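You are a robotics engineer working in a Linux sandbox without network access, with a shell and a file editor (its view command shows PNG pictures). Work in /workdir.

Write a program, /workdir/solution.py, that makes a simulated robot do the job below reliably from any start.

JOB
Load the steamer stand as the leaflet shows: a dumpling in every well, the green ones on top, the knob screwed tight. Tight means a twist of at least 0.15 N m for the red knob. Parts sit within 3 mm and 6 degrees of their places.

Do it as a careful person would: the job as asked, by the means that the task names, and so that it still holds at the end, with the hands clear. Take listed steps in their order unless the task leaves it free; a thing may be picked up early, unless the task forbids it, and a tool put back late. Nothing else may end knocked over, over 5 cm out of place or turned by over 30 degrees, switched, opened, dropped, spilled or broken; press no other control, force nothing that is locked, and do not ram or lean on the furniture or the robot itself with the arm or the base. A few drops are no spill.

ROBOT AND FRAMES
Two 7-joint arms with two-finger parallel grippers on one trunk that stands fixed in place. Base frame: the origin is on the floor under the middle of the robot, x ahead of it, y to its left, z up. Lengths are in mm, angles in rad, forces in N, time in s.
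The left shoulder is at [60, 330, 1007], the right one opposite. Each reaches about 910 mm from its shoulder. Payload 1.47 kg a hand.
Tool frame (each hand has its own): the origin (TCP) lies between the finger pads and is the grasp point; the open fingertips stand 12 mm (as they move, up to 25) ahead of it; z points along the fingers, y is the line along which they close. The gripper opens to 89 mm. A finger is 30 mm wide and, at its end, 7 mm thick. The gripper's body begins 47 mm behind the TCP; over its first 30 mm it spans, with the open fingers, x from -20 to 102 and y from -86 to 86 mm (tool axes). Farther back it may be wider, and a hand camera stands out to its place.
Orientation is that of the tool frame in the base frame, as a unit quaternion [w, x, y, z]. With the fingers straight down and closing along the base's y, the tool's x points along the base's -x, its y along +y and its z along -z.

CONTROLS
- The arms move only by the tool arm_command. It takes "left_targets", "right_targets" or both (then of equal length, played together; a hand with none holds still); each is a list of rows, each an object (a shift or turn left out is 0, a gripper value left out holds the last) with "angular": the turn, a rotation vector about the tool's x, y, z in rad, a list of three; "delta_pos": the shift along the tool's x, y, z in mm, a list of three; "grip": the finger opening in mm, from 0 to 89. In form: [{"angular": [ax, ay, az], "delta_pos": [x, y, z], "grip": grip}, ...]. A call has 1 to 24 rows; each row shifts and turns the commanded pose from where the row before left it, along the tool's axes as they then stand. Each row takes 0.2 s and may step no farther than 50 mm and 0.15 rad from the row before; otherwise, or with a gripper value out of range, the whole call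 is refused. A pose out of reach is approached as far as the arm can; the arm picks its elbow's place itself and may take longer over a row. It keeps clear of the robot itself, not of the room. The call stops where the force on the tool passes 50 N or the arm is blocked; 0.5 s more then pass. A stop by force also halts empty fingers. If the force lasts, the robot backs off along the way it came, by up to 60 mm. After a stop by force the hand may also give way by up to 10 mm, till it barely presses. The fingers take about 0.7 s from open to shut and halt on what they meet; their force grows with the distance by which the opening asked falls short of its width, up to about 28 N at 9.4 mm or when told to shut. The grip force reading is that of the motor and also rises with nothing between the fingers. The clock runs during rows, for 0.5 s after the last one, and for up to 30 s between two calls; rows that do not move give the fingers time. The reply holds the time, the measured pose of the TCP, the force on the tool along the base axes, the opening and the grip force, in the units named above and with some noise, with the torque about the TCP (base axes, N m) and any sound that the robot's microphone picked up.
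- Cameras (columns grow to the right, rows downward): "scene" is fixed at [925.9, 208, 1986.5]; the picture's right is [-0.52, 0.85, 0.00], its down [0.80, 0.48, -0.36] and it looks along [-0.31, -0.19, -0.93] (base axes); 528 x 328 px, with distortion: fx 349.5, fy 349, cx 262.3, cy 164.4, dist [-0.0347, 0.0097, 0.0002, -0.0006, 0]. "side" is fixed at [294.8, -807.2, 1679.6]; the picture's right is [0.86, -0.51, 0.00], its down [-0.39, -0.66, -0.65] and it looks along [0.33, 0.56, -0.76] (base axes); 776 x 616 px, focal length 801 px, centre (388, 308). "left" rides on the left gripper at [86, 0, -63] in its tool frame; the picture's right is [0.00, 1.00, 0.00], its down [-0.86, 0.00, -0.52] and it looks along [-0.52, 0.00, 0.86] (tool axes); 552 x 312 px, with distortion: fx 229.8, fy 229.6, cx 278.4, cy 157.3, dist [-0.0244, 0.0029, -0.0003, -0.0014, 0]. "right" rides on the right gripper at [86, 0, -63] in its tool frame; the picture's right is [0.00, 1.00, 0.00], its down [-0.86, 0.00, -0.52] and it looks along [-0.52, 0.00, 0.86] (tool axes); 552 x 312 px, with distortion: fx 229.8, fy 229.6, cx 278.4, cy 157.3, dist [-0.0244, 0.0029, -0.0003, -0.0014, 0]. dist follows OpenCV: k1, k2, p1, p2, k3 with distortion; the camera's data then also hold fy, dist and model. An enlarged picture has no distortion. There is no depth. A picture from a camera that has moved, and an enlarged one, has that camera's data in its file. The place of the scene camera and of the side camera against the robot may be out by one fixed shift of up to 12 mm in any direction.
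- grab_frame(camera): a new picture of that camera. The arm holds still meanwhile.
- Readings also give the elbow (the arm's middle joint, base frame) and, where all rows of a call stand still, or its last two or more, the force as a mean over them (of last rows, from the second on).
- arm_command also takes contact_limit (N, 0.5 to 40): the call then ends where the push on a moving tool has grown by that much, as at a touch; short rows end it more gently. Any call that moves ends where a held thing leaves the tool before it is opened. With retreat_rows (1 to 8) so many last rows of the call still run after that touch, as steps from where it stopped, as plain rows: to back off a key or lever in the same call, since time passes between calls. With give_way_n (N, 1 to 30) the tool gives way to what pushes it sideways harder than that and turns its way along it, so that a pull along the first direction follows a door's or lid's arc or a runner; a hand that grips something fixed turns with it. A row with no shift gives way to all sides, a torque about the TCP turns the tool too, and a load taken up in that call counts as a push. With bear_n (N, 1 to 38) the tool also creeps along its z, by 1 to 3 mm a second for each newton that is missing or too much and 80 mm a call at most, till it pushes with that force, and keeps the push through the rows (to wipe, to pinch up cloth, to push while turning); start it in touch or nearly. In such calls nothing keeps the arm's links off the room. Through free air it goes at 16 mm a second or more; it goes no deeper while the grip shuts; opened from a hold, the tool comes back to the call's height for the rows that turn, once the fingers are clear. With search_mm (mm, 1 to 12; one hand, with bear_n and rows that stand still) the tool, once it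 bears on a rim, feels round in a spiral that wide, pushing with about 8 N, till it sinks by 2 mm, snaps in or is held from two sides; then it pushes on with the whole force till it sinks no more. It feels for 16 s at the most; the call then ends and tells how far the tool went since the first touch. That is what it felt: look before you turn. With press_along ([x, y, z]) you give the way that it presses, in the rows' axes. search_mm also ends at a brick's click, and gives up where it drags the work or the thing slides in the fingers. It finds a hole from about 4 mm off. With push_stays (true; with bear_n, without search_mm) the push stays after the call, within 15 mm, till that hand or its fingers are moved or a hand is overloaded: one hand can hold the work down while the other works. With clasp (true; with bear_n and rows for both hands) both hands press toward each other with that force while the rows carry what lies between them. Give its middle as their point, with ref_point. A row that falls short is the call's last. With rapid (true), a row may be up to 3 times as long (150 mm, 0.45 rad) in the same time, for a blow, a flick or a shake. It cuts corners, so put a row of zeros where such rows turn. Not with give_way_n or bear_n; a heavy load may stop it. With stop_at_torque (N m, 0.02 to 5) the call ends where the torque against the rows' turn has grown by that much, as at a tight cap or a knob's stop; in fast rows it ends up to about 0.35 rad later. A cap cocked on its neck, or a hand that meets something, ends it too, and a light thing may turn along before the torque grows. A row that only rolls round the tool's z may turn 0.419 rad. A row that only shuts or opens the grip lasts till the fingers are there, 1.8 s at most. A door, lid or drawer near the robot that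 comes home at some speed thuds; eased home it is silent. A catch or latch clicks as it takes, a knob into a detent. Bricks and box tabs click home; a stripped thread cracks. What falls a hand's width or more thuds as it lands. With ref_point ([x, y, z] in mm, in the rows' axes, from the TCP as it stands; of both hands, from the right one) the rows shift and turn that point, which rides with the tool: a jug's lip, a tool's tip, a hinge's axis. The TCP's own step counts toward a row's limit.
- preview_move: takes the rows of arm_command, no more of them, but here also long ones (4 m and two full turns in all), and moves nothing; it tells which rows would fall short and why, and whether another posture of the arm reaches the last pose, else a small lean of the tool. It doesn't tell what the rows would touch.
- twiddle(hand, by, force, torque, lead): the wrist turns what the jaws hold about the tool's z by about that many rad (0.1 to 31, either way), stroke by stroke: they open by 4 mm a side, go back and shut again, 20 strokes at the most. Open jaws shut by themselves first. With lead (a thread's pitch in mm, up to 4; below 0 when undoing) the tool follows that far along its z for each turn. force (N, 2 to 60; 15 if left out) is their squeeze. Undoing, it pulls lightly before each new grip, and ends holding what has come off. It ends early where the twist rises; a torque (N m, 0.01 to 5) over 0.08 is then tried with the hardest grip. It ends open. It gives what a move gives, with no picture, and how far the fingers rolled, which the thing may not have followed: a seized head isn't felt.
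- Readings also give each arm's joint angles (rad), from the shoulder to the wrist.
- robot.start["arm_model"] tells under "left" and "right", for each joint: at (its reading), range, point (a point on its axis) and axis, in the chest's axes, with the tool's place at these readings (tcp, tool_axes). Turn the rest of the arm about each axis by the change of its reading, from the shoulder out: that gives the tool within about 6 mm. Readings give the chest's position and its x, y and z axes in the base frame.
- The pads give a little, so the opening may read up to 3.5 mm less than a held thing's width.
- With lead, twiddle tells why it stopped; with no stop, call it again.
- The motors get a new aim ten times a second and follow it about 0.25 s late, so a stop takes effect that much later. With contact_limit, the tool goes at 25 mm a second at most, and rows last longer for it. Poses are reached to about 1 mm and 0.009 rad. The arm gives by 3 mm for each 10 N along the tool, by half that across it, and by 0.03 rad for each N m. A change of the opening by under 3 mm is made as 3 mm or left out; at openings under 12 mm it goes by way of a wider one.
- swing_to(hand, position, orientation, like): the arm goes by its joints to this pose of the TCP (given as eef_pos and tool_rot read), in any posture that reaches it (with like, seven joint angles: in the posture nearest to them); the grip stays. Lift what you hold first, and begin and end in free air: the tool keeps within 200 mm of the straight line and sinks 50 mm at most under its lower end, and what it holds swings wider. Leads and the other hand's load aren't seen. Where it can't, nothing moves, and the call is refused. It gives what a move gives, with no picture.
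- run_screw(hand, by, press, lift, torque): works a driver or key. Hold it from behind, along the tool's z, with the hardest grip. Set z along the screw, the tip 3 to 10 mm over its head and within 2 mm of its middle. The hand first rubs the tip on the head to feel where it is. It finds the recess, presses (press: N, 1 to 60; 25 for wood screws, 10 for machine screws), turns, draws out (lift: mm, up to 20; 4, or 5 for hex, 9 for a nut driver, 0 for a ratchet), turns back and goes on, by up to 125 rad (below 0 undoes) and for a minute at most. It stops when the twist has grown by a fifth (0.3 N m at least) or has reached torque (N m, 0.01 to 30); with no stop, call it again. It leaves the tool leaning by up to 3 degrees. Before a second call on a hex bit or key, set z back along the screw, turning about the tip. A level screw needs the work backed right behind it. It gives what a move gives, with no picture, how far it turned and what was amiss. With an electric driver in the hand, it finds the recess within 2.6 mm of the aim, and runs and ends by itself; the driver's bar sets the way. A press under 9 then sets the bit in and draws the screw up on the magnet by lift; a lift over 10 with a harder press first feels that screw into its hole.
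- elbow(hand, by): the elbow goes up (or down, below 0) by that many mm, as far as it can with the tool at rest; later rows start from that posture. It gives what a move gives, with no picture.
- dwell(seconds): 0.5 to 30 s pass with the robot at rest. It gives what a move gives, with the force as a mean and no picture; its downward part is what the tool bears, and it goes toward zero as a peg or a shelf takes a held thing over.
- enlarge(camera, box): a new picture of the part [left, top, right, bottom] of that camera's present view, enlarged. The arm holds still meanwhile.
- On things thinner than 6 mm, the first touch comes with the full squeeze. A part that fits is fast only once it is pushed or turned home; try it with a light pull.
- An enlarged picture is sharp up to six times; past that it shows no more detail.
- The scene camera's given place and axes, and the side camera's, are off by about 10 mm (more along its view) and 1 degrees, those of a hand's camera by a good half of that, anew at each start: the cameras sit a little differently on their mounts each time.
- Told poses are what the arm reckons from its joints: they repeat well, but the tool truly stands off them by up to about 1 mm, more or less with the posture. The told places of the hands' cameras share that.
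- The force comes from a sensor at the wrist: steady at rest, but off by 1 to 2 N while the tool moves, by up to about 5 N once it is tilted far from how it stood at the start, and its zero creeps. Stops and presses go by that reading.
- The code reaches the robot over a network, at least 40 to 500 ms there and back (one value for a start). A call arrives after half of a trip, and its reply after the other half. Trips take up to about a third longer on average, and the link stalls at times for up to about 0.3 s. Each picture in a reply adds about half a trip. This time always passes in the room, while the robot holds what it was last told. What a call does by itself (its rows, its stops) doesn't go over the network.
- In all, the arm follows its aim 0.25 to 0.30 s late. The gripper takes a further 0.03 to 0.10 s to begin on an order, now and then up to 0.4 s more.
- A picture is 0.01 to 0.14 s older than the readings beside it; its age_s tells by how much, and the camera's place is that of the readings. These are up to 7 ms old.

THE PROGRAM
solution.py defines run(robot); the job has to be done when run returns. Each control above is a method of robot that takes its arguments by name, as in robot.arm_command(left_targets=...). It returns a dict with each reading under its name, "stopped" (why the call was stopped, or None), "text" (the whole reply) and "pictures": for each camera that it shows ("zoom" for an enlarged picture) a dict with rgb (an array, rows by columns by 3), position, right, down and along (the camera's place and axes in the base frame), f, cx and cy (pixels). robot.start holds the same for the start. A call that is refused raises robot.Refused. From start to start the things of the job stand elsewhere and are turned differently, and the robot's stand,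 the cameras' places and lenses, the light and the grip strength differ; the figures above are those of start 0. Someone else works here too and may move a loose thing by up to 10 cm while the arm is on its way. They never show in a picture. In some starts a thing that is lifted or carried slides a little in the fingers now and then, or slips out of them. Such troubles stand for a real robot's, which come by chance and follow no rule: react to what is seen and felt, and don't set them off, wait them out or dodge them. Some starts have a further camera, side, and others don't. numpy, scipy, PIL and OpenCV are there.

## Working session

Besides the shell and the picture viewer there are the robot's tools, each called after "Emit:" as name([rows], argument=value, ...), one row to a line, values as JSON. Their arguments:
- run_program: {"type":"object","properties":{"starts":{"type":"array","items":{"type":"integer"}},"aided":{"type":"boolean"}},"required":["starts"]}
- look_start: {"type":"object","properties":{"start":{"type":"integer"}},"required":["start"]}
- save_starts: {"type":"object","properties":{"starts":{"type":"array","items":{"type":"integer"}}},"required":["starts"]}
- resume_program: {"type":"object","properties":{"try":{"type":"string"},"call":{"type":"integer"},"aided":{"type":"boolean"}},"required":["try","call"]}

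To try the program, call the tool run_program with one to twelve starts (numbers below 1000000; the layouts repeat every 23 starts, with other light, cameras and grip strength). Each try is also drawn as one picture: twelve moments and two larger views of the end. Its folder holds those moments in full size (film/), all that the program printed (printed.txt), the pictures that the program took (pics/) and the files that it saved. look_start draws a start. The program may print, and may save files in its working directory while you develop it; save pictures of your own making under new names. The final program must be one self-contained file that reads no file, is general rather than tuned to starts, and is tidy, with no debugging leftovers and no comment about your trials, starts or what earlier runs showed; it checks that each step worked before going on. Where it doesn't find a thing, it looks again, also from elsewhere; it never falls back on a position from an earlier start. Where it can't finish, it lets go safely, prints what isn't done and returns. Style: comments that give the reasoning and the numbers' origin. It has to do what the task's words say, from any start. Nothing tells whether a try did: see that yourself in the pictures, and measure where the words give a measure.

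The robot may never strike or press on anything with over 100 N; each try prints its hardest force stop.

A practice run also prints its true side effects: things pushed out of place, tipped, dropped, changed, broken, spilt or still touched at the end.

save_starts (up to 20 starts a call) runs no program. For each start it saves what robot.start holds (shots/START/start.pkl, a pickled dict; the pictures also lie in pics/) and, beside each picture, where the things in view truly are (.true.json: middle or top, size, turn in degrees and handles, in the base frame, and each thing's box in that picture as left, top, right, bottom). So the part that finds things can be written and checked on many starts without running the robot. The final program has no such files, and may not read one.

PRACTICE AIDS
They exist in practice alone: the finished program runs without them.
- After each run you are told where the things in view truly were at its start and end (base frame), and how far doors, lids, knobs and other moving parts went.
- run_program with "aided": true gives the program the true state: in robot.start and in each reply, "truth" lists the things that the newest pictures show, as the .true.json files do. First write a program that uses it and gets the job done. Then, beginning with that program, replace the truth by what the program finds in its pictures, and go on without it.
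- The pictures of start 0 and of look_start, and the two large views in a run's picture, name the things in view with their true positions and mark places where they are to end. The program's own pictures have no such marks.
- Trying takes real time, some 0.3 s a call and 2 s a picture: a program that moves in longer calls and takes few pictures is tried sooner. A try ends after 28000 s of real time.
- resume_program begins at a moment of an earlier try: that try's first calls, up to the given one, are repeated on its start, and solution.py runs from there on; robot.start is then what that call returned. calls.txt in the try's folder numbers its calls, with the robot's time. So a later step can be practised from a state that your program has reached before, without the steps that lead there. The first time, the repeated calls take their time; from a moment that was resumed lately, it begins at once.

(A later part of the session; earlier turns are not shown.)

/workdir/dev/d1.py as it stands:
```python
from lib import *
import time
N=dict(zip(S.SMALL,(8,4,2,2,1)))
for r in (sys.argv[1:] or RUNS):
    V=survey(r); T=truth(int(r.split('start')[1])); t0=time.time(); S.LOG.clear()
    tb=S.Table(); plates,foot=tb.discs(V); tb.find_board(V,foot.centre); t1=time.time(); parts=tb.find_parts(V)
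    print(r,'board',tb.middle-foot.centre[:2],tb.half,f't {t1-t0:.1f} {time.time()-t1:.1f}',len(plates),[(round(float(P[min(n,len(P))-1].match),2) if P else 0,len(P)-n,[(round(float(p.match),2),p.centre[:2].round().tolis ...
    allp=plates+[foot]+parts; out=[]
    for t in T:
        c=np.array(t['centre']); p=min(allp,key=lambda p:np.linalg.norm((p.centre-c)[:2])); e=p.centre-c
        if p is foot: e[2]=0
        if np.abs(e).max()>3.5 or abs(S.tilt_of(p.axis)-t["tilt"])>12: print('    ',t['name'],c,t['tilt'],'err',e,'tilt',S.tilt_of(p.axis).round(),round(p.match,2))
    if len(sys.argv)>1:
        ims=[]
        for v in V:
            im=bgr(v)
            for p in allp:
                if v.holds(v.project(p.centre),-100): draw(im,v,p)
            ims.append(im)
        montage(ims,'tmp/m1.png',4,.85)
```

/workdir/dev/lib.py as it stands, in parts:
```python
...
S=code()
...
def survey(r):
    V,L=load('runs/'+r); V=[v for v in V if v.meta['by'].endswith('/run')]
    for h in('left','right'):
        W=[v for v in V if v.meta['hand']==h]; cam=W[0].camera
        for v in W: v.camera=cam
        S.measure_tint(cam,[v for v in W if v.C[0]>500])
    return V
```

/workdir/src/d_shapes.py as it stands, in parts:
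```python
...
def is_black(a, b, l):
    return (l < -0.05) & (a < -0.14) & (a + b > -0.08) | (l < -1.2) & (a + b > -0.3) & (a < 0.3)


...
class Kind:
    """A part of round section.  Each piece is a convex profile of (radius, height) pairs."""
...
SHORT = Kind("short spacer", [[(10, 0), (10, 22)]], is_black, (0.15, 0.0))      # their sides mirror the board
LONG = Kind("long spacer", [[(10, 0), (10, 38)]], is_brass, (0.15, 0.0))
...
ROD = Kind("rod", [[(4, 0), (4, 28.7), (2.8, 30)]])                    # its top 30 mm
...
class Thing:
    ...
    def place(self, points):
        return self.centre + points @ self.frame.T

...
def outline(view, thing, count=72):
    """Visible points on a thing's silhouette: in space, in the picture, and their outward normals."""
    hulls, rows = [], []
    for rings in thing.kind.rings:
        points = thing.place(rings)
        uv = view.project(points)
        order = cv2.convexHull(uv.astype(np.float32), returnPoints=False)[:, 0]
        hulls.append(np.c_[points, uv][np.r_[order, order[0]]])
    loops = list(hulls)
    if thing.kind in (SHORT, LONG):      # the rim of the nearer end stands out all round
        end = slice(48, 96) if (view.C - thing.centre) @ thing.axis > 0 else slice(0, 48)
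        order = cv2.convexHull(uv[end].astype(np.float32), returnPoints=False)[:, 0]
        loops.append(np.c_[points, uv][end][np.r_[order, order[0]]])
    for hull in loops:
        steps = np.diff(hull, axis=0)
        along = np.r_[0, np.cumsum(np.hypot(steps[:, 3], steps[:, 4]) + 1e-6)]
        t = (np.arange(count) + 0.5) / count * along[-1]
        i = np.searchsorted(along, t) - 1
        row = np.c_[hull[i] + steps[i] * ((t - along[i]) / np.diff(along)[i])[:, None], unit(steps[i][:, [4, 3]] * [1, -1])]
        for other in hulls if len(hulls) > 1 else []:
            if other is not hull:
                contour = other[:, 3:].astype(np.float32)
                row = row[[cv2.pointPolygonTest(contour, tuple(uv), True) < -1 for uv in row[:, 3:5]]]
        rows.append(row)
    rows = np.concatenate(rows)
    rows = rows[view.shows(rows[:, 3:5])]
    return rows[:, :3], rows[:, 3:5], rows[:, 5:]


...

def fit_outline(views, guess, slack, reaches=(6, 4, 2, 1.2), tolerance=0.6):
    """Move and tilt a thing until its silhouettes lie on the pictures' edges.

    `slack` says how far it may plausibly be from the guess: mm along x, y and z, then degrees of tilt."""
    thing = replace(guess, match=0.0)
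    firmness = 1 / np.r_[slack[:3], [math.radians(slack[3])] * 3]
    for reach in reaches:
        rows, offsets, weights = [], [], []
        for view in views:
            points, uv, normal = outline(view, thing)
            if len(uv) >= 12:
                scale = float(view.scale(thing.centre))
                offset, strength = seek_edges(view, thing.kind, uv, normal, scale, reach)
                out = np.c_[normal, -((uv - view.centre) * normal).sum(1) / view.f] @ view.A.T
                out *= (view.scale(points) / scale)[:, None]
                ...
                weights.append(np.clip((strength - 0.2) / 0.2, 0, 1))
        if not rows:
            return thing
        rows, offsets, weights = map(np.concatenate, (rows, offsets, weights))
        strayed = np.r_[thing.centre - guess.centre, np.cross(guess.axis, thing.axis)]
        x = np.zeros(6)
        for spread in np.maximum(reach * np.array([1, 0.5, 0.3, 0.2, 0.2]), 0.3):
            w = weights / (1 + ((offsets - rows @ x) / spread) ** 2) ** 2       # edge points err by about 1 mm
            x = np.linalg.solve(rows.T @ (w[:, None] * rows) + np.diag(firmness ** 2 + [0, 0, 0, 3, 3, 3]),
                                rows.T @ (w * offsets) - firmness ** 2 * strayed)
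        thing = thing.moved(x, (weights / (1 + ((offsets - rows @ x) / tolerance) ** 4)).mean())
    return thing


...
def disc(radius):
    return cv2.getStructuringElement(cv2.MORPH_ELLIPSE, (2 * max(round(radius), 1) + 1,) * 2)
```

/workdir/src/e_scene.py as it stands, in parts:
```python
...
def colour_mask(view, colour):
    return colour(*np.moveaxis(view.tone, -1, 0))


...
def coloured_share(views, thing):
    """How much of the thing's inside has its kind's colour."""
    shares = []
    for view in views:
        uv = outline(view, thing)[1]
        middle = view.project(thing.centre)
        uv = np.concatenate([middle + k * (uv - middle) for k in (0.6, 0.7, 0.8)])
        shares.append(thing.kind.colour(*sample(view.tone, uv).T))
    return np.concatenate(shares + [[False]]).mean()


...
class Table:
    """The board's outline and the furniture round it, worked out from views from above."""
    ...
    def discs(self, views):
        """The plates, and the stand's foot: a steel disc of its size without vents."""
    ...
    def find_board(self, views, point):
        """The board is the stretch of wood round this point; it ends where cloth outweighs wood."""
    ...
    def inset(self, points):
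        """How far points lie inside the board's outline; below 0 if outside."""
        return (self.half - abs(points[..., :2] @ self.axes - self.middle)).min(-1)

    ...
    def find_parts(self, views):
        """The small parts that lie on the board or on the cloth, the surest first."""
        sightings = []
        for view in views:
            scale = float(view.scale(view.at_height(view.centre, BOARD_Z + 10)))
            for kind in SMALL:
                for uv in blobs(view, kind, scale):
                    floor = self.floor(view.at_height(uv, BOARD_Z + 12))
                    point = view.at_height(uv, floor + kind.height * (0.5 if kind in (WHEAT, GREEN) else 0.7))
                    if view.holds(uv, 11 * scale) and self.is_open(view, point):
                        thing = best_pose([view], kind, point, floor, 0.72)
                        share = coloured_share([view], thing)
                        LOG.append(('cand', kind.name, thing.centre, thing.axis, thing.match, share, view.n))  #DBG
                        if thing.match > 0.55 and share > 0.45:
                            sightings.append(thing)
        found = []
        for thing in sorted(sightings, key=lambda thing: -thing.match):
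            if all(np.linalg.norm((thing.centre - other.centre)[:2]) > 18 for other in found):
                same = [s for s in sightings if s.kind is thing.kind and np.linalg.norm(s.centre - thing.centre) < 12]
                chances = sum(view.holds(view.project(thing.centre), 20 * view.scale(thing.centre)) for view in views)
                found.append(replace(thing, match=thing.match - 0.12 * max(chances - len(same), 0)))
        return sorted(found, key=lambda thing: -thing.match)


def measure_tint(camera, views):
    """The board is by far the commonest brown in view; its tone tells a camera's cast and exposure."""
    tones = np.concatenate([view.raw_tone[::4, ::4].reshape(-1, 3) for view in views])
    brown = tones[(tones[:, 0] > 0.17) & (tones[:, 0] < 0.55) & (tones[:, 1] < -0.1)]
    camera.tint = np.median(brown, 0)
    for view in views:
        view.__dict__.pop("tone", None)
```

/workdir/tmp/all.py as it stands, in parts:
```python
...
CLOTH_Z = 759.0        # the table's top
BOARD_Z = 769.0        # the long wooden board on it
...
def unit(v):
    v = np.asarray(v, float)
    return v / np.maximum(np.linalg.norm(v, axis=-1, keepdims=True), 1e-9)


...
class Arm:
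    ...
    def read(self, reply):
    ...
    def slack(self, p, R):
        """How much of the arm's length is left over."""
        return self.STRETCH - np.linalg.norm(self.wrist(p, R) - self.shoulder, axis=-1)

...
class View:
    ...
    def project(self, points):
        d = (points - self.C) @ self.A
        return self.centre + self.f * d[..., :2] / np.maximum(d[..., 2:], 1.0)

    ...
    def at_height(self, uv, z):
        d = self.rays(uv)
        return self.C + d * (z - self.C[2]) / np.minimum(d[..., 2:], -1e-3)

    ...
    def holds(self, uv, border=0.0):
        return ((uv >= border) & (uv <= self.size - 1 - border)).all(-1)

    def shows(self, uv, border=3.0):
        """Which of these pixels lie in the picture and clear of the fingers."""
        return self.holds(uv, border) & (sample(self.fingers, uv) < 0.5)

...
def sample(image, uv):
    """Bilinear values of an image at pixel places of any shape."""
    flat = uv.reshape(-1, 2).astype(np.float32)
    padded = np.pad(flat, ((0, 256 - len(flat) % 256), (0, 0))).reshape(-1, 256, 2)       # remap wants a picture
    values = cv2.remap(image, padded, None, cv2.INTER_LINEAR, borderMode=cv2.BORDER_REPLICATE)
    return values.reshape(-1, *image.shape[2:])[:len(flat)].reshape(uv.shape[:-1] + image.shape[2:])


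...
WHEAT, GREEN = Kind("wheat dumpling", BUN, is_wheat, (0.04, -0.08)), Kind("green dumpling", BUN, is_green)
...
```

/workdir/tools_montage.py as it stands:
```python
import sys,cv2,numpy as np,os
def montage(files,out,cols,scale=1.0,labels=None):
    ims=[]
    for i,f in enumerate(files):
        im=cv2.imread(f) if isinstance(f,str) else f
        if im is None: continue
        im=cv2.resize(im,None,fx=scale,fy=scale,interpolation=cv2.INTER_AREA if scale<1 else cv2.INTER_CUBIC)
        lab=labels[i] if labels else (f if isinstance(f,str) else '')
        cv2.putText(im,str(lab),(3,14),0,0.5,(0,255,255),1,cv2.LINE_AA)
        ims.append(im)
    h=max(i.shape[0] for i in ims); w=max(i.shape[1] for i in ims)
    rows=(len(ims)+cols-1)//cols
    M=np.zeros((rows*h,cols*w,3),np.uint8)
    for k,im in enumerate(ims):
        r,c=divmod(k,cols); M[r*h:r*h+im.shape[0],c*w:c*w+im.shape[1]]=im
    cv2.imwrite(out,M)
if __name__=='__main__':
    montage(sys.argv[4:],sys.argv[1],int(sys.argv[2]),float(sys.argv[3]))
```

View /workdir/tmp/m1.png

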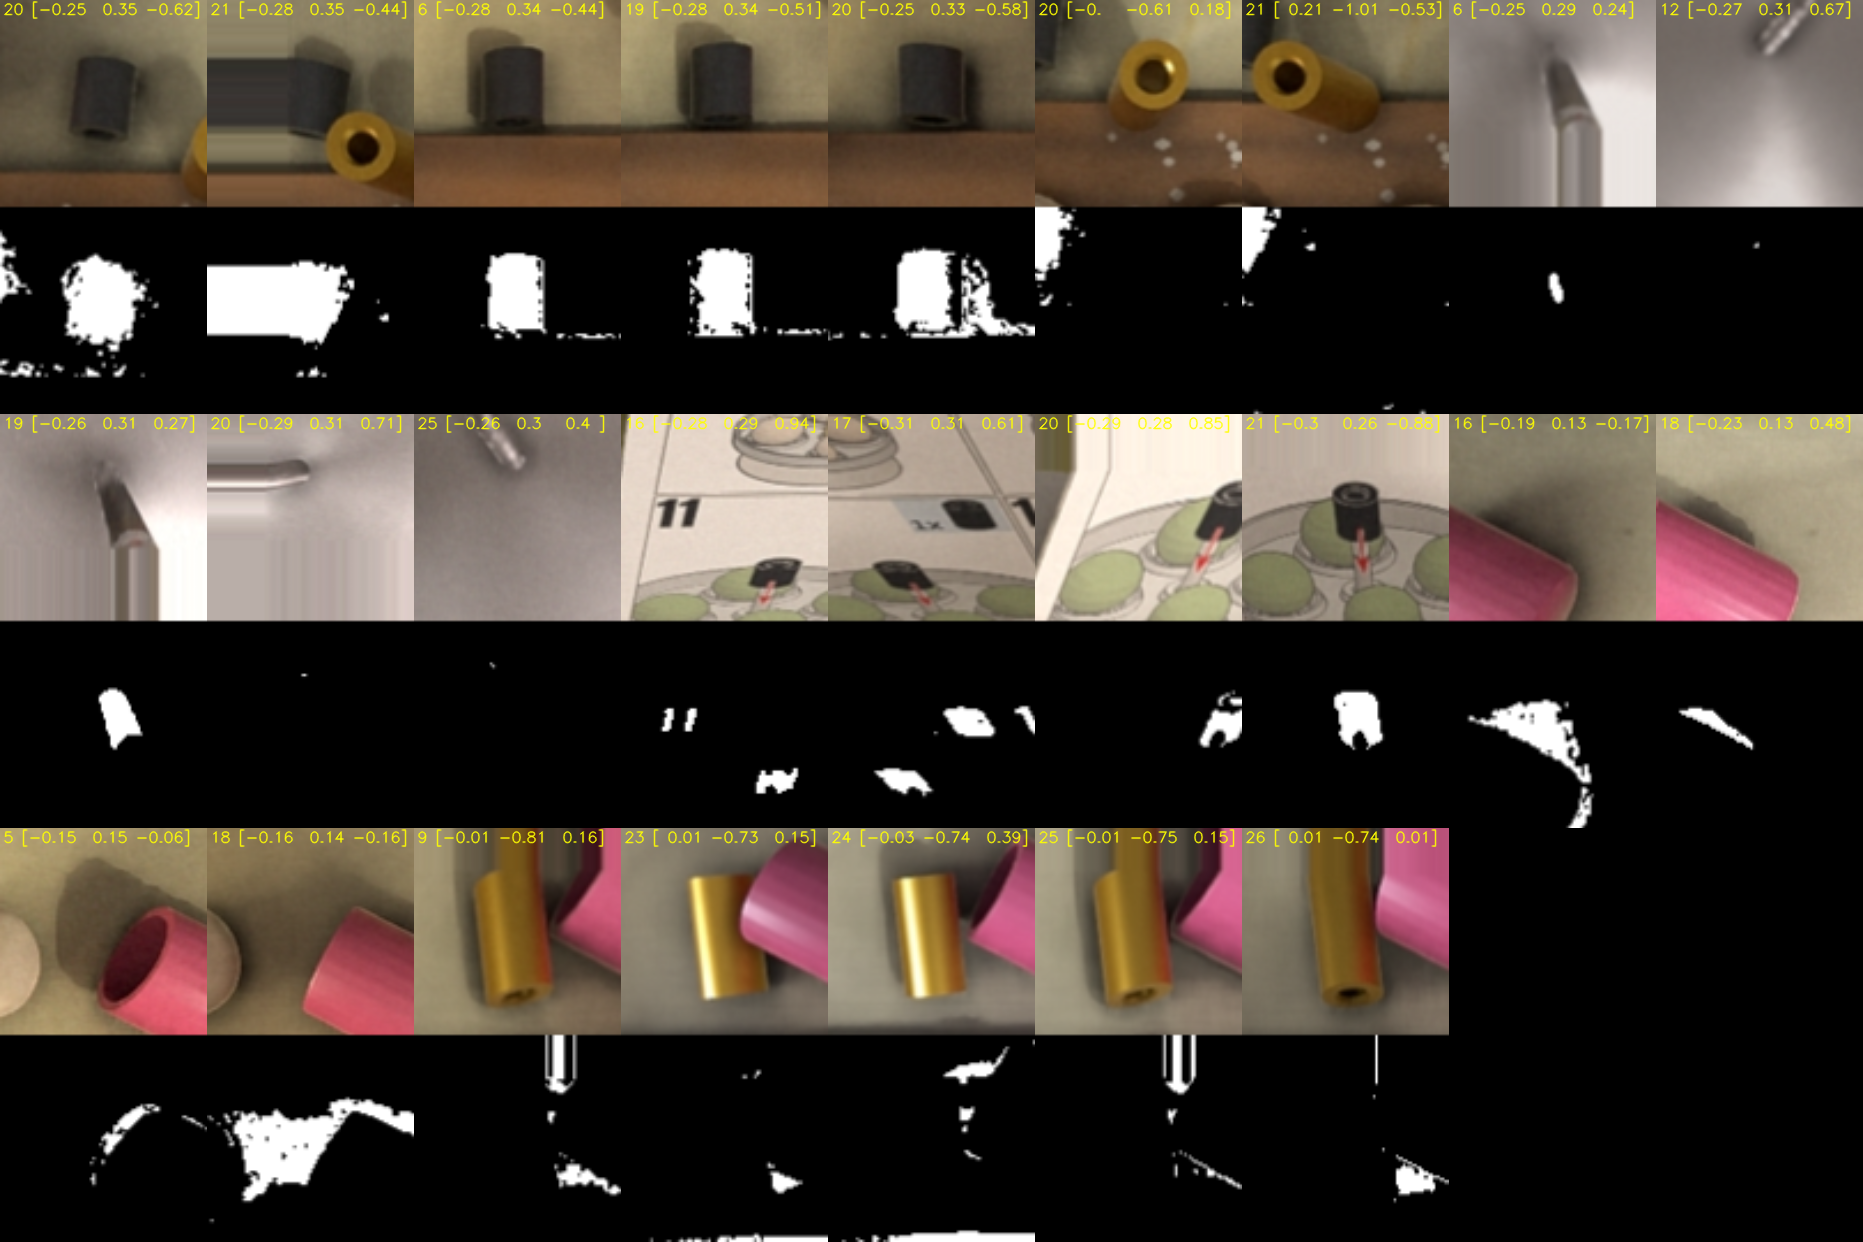

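```bash
cd /workdir && python3 - <<'E'
s=open('src/d_shapes.py').read()
s=s.replace("return (l < -0.05) & (a < -0.14) & (a + b > -0.08) | (l < -1.2) & (a + b > -0.3) & (a < 0.3)","return (l < -0.05) & (b > 0.19) & (a < -0.12) & (a + b > -0.03) | (l < -1.2) & (a + b > -0.2) & (a < 0.3)")
s=s.replace('''    if thing.kind in (SHORT, LONG):      # the rim of the nearer end stands out all round
        end = slice(48, 96) if (view.C - thing.centre) @ thing.axis > 0 else slice(0, 48)
''','''    facing = unit(view.C - thing.centre) @ thing.axis
    if thing.kind in (SHORT, LONG, ROD) and abs(facing) > 0.65:      # a flat end's rim stands out all round
        end = slice(-48, None) if facing > 0 else slice(0, 48)
''')
s=s.replace('''def fit_outline(views, guess, slack, reaches=(6, 4, 2, 1.2), tolerance=0.6):''','''def fit_outline(views, guess, slack, reaches=(6, 4, 2, 1.2), tolerance=0.6, axes=np.eye(3)):''')
s=s.replace('''mm along x, y and z, then degrees of tilt."""''','''mm along the three axes, then degrees of tilt."""''')
s=s.replace('''    firmness = 1 / np.r_[slack[:3], [math.radians(slack[3])] * 3]
''','''    firmness = np.eye(6) / math.radians(slack[3]) ** 2
    firmness[:3, :3] = axes / np.square(slack[:3]) @ axes.T
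''')
s=s.replace("np.diag(firmness ** 2 + [0, 0, 0, 3, 3, 3]),","firmness + np.diag([0, 0, 0, 3, 3, 3]),").replace("- firmness ** 2 * strayed)","- firmness @ strayed)")
open('src/d_shapes.py','w').write(s)
s=open('src/e_scene.py').read()
s=s.replace('''def measure_tint''','''    def find_furniture(self, views, things):
        """Balls (x, y, z, radius) on the surface of all beside the board that no line of sight has cleared."""
        masks = []
        for view in views:
            scale = float(view.scale(view.at_height(view.centre, BOARD_Z)))
            pixels = np.dstack(np.meshgrid(*map(np.arange, view.size)))
            other = (~colour_mask(view, is_cloth) & (self.inset(view.at_height(pixels, BOARD_Z)) < -5)).astype(np.uint8)
            for thing in things:
                points = thing.place(np.concatenate(thing.kind.rings) * 1.12)
                cv2.fillConvexPoly(other, cv2.convexHull(view.project(points).astype(np.int32)), 0)
            # Shadows and spilt flour leave only specks and slivers.
            other = cv2.morphologyEx(other, cv2.MORPH_OPEN, disc(5 * scale))
            # Wood is a flat board, and what is under 44 mm across is no higher than that.
            wood = cv2.morphologyEx(colour_mask(view, is_wood).astype(np.uint8), cv2.MORPH_OPEN, disc(8 * scale))
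            wood = cv2.morphologyEx(wood, cv2.MORPH_CLOSE, disc(60 * scale))
            other = cv2.morphologyEx(other, cv2.MORPH_CLOSE, disc(6 * scale))
            masks.append((other, cv2.morphologyEx(other & ~wood, cv2.MORPH_OPEN, disc(22 * scale))))
        balls = []
        for layer, (step, low, high) in enumerate([(4, 0, 40), (12, 40, 280)]):
            cells = np.moveaxis(np.mgrid[350:1050:step, -800:800:step, CLOTH_Z + low + step / 2:CLOTH_Z + high:step], 0, -1)
            solid = (self.inset(cells) < -6) & ((cells[..., :2] @ self.axes - self.middle)[..., 0] > -self.half[0])
            seen = np.zeros_like(solid)
            for view, mask in zip(views, masks):
                index = tuple(np.nonzero(solid))
                uv = view.project(cells[index])
                shown = view.shows(uv)
                seen[index] |= shown
                solid[index] = ~shown | (sample(mask[layer], uv) > 0)
            surface = cells[solid & seen & ~ndimage.binary_erosion(solid, border_value=1 - layer)
                            | solid & seen & (cells[..., 2] > cells[..., 2].max() - 1) & (cells[..., :2] % 12 < 4).all(-1)]
            balls.append(np.c_[surface, np.full(len(surface), step / 2)])
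        self.furniture = np.concatenate(balls)


def measure_tint''').replace('''key=lambda thing: -thing.match)


    def find_furniture''','''key=lambda thing: -thing.match)

    def find_furniture''')
open('src/e_scene.py','w').write(s)
E
cat > dev/d6.py <<'E'
from lib import *
import time
ims=[]
for r in sys.argv[1:]:
    V=survey(r); tb=S.Table(); plates,foot=tb.discs(V); tb.find_board(V,foot.centre); parts=tb.find_parts(V); t0=time.time()
    tb.find_furniture(V,plates+[p for p in parts if p.match>.6]); F=tb.furniture; print(r,len(F),time.time()-t0)
    im=np.zeros((700,1600,3),np.uint8); px=lambda p:(int(800-p[1]),int(1050-p[0]))
    cv2.rectangle(im,px(tb.middle-tb.half),px(tb.middle+tb.half),(0,80,160),1)
    cm=cv2.applyColorMap(np.arange(256,dtype=np.uint8)[:,None],cv2.COLORMAP_JET)[:,0]
    for b in F[np.argsort(F[:,2])]: cv2.circle(im,px(b),int(b[3]),cm[int(min(255,(b[2]-759)**.5*15))].tolist(),-1)
    for p in plates+parts: cv2.circle(im,px(p.centre),int(p.kind.radius),(255,255,255),1)
    ims.append(im[50:650])
    c=foot.centre+[0,-640,0]; W=[v for v in V if v.holds(v.project(c),-100)]
    print(max((round(float(f.match),2),rr,(f.centre-foot.centre).round().tolist(),f.centre[2].round()) for rr in (110,115,120,125) for z in(790,810) for f in[S.fit_outline(W,S.Thing(S.Kind('x',[[(rr,0)]],S.is_wood),np.r_[c[0]+35,c[1],z],np.eye(3)),(50,50,50,.1),(30,20,10,5,2),1.2)]))
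montage(ims,'tmp/m1.png',1,.8,sys.argv[1:])
E
python3 dev/d6.py 014_start10 014_start8 015_start28; python3 dev/d1.py 015_start25 015_start32
```

```text
014_start10 7505 5.04689359664917
(0.82, 125, [30.0, -658.0, 15.0], np.float64(790.0))
014_start8 8271 5.337367057800293
(1.0, 120, [30.0, -655.0, 29.0], np.float64(804.0))
015_start28 7960 4.964356184005737
(0.98, 120, [29.0, -656.0, 28.0], np.float64(804.0))
015_start25 board [-20.  40.] [122.5 500. ] t 3.6 3.0 3 [(0.89, 0, []), (0.8, 0, []), (0.77, 0, []), (0.71, 0, []), (0.97, 0, [])]
     long spacer [ 680. -239.  788.] 0 err [  3.99  -1.78 -10.  ] tilt 0.0 0.71
015_start32 board [-20.  40.] [122.5 500. ] t 3.5 2.4 3 [(0.87, 1, [(0.64, [567.0, -320.0])]), (0.81, 0, []), (0.93, 0, []), (0.9, 0, []), (0.97, 0, [])]
     wheat dumpling [ 634. -530.  774.] 161 err [-0.75 -3.21 -0.5 ] tilt 0.0 0.89
```

View /workdir/tmp/m1.png

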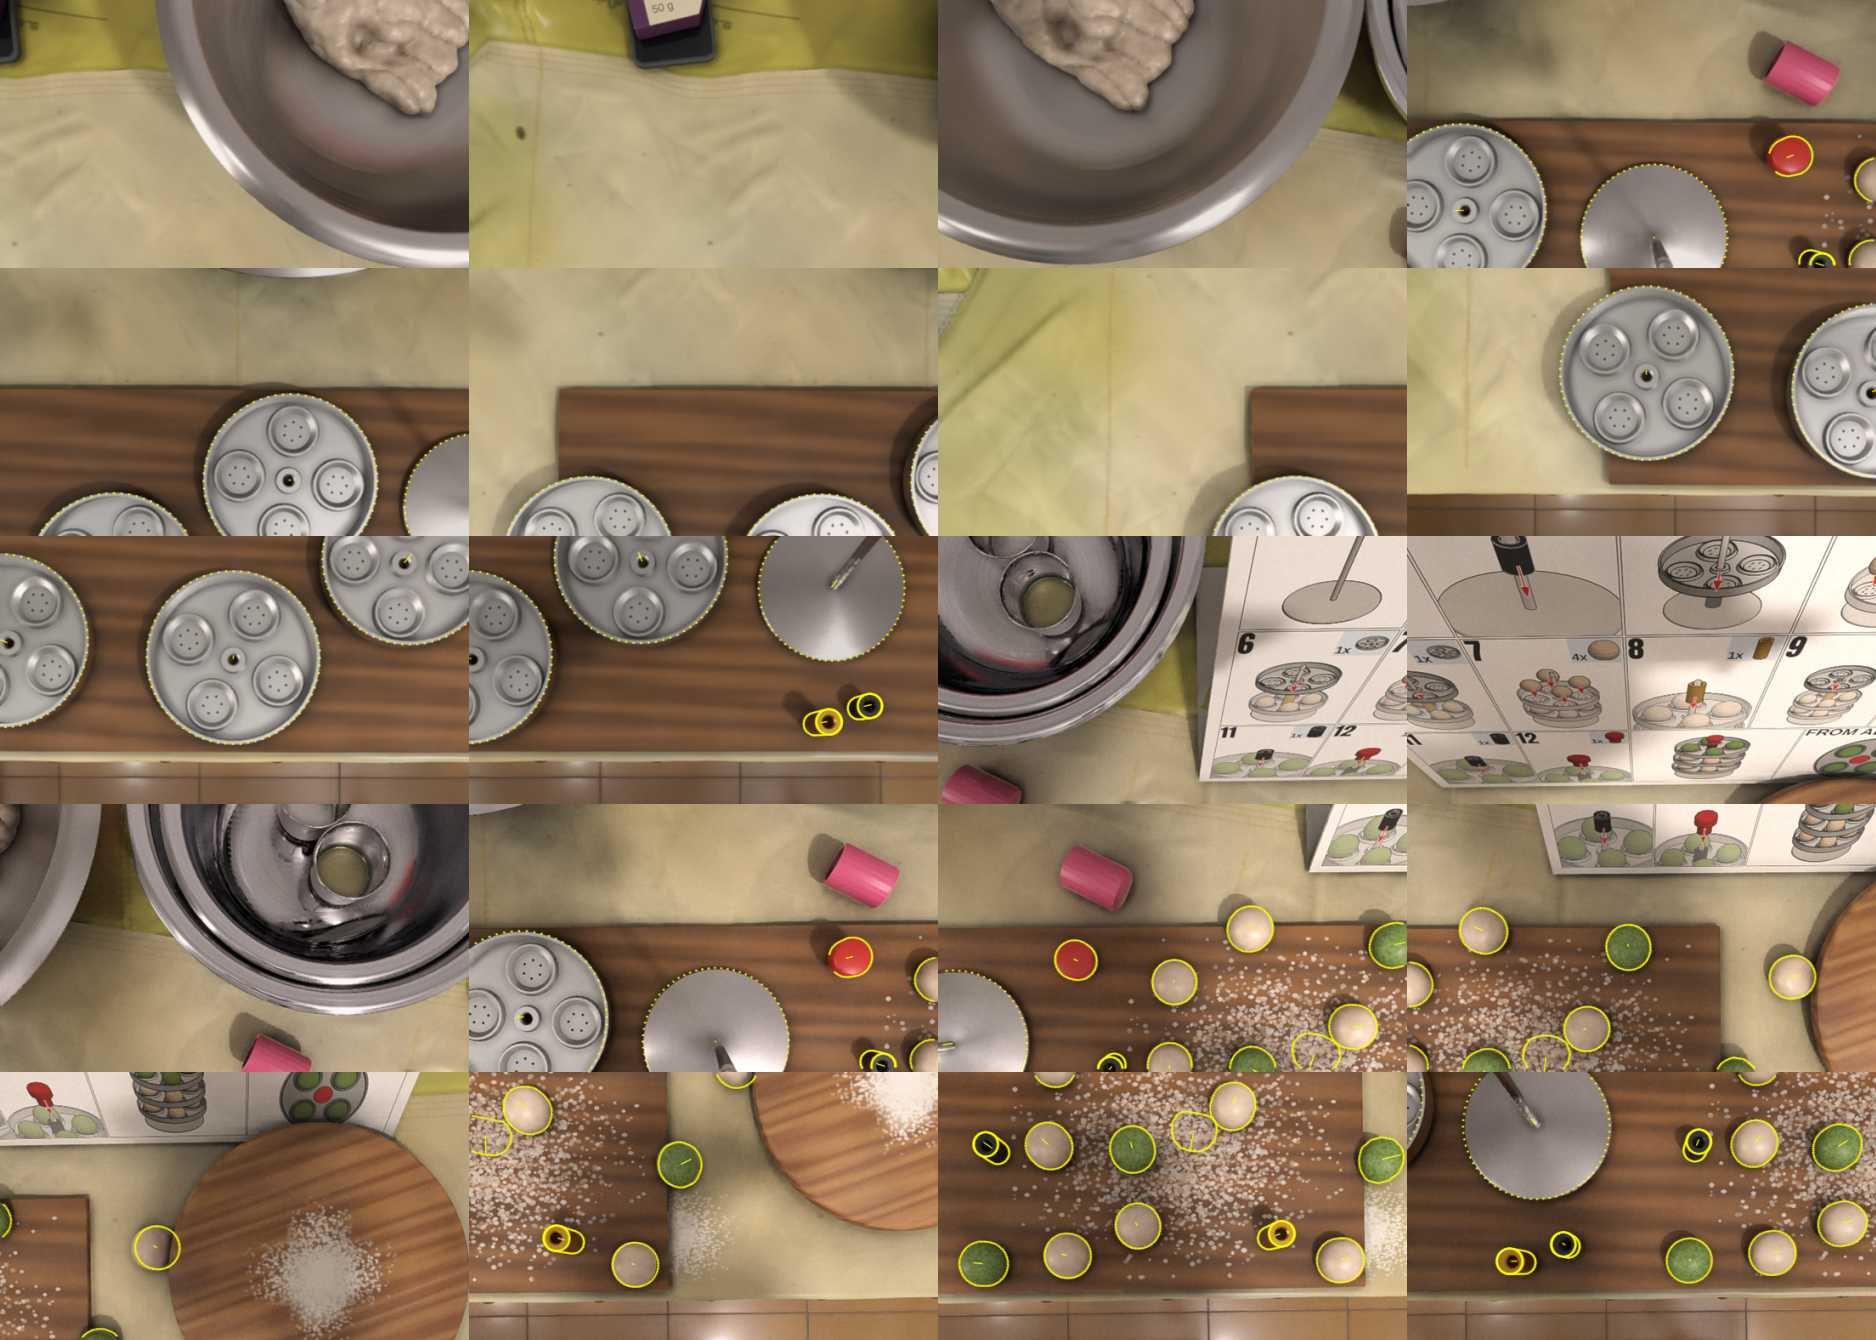

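```bash
cd /workdir && python3 - <<'E'
s=open('src/e_scene.py').read()
s=s.replace("[(4, 0, 40), (12, 40, 280)]","[(4, 0, 48), (12, 48, 288)]").replace("# Wood is a flat board, and what is under 44 mm across is no higher than that.","# What is wood, or under 44 mm across, is taken to be no higher than 48 mm.")
s=s.replace("        shares.append(thing.kind.colour(*sample(view.tone, uv).T))\n","""        smooth = sample(view.contrast, uv) < 0.08 + 0.08 / view.scale(thing.centre)
        shares.append(thing.kind.colour(*sample(view.tone, uv).T) & (smooth | (thing.kind is not WHEAT)))
""")
open('src/e_scene.py','w').write(s)
E
sed -i '/print(max((round/d' dev/d6.py; python3 dev/d6.py 014_start10 014_start8 015_start28;  python3 dev/d1.py | grep board
```

```text
014_start10 8338 6.51504921913147
014_start8 9116 7.058897256851196
015_start28 8682 4.87025785446167
014_start1 board [-17.5  37.5] [122.5 500. ] t 3.8 3.6 3 [(0.91, 0, []), (0.81, 0, []), (0.77, 0, []), (0.88, 0, []), (0.98, 0, [])]
014_start4 board [-21.25  38.75] [123.75 498.75] t 2.7 2.7 3 [(0.85, 0, []), (0.9, 0, []), (0.83, 0, []), (0.9, 0, []), (0.96, 0, [])]
014_start8 board [-21.25  41.25] [123.75 498.75] t 3.6 3.1 3 [(0.87, 1, [(0.21, [584.0, -346.0])]), (0.84, 0, []), (0.86, 0, []), (0.61, 0, []), (0.98, 0, [])]
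014_start10 board [-20.    41.25] [122.5  498.75] t 3.8 3.2 3 [(0.9, 0, []), (0.76, 0, []), (0.81, 0, []), (0.83, 0, []), (0.94, 0, [])]
015_start25 board [-20.  40.] [122.5 500. ] t 4.1 3.8 3 [(0.89, 0, []), (0.8, 0, []), (0.77, 0, []), (0.71, 0, []), (0.97, 0, [])]
015_start28 board [-21.25  38.75] [123.75 498.75] t 3.7 2.6 3 [(0.91, 0, []), (0.74, 0, []), (0.9, 0, []), (0.95, 0, []), (0.96, 0, [])]
015_start32 board [-20.  40.] [122.5 500. ] t 4.5 2.2 3 [(0.87, 0, []), (0.81, 0, []), (0.93, 0, []), (0.9, 0, []), (0.97, 0, [])]
015_start41 board [-19.86  38.16] [122.5 500. ] t 3.4 3.3 3 [(0.85, 1, [(0.59, [790.0, -56.0])]), (0.77, 0, []), (0.96, 0, []), (0.88, 0, []), (0.84, 0, [])]
015_start42 board [-22.5   41.25] [122.5  501.25] t 3.4 4.4 3 [(0.89, 0, []), (0.77, 0, []), (0.86, 0, []), (0.92, 0, []), (0.94, 0, [])]
015_start44 board [-21.25  40.  ] [123.75 500.  ] t 4.0 3.7 3 [(0.86, 0, []), (0.75, 0, []), (0.91, 0, []), (0.94, 0, []), (0.88, 0, [])]
```

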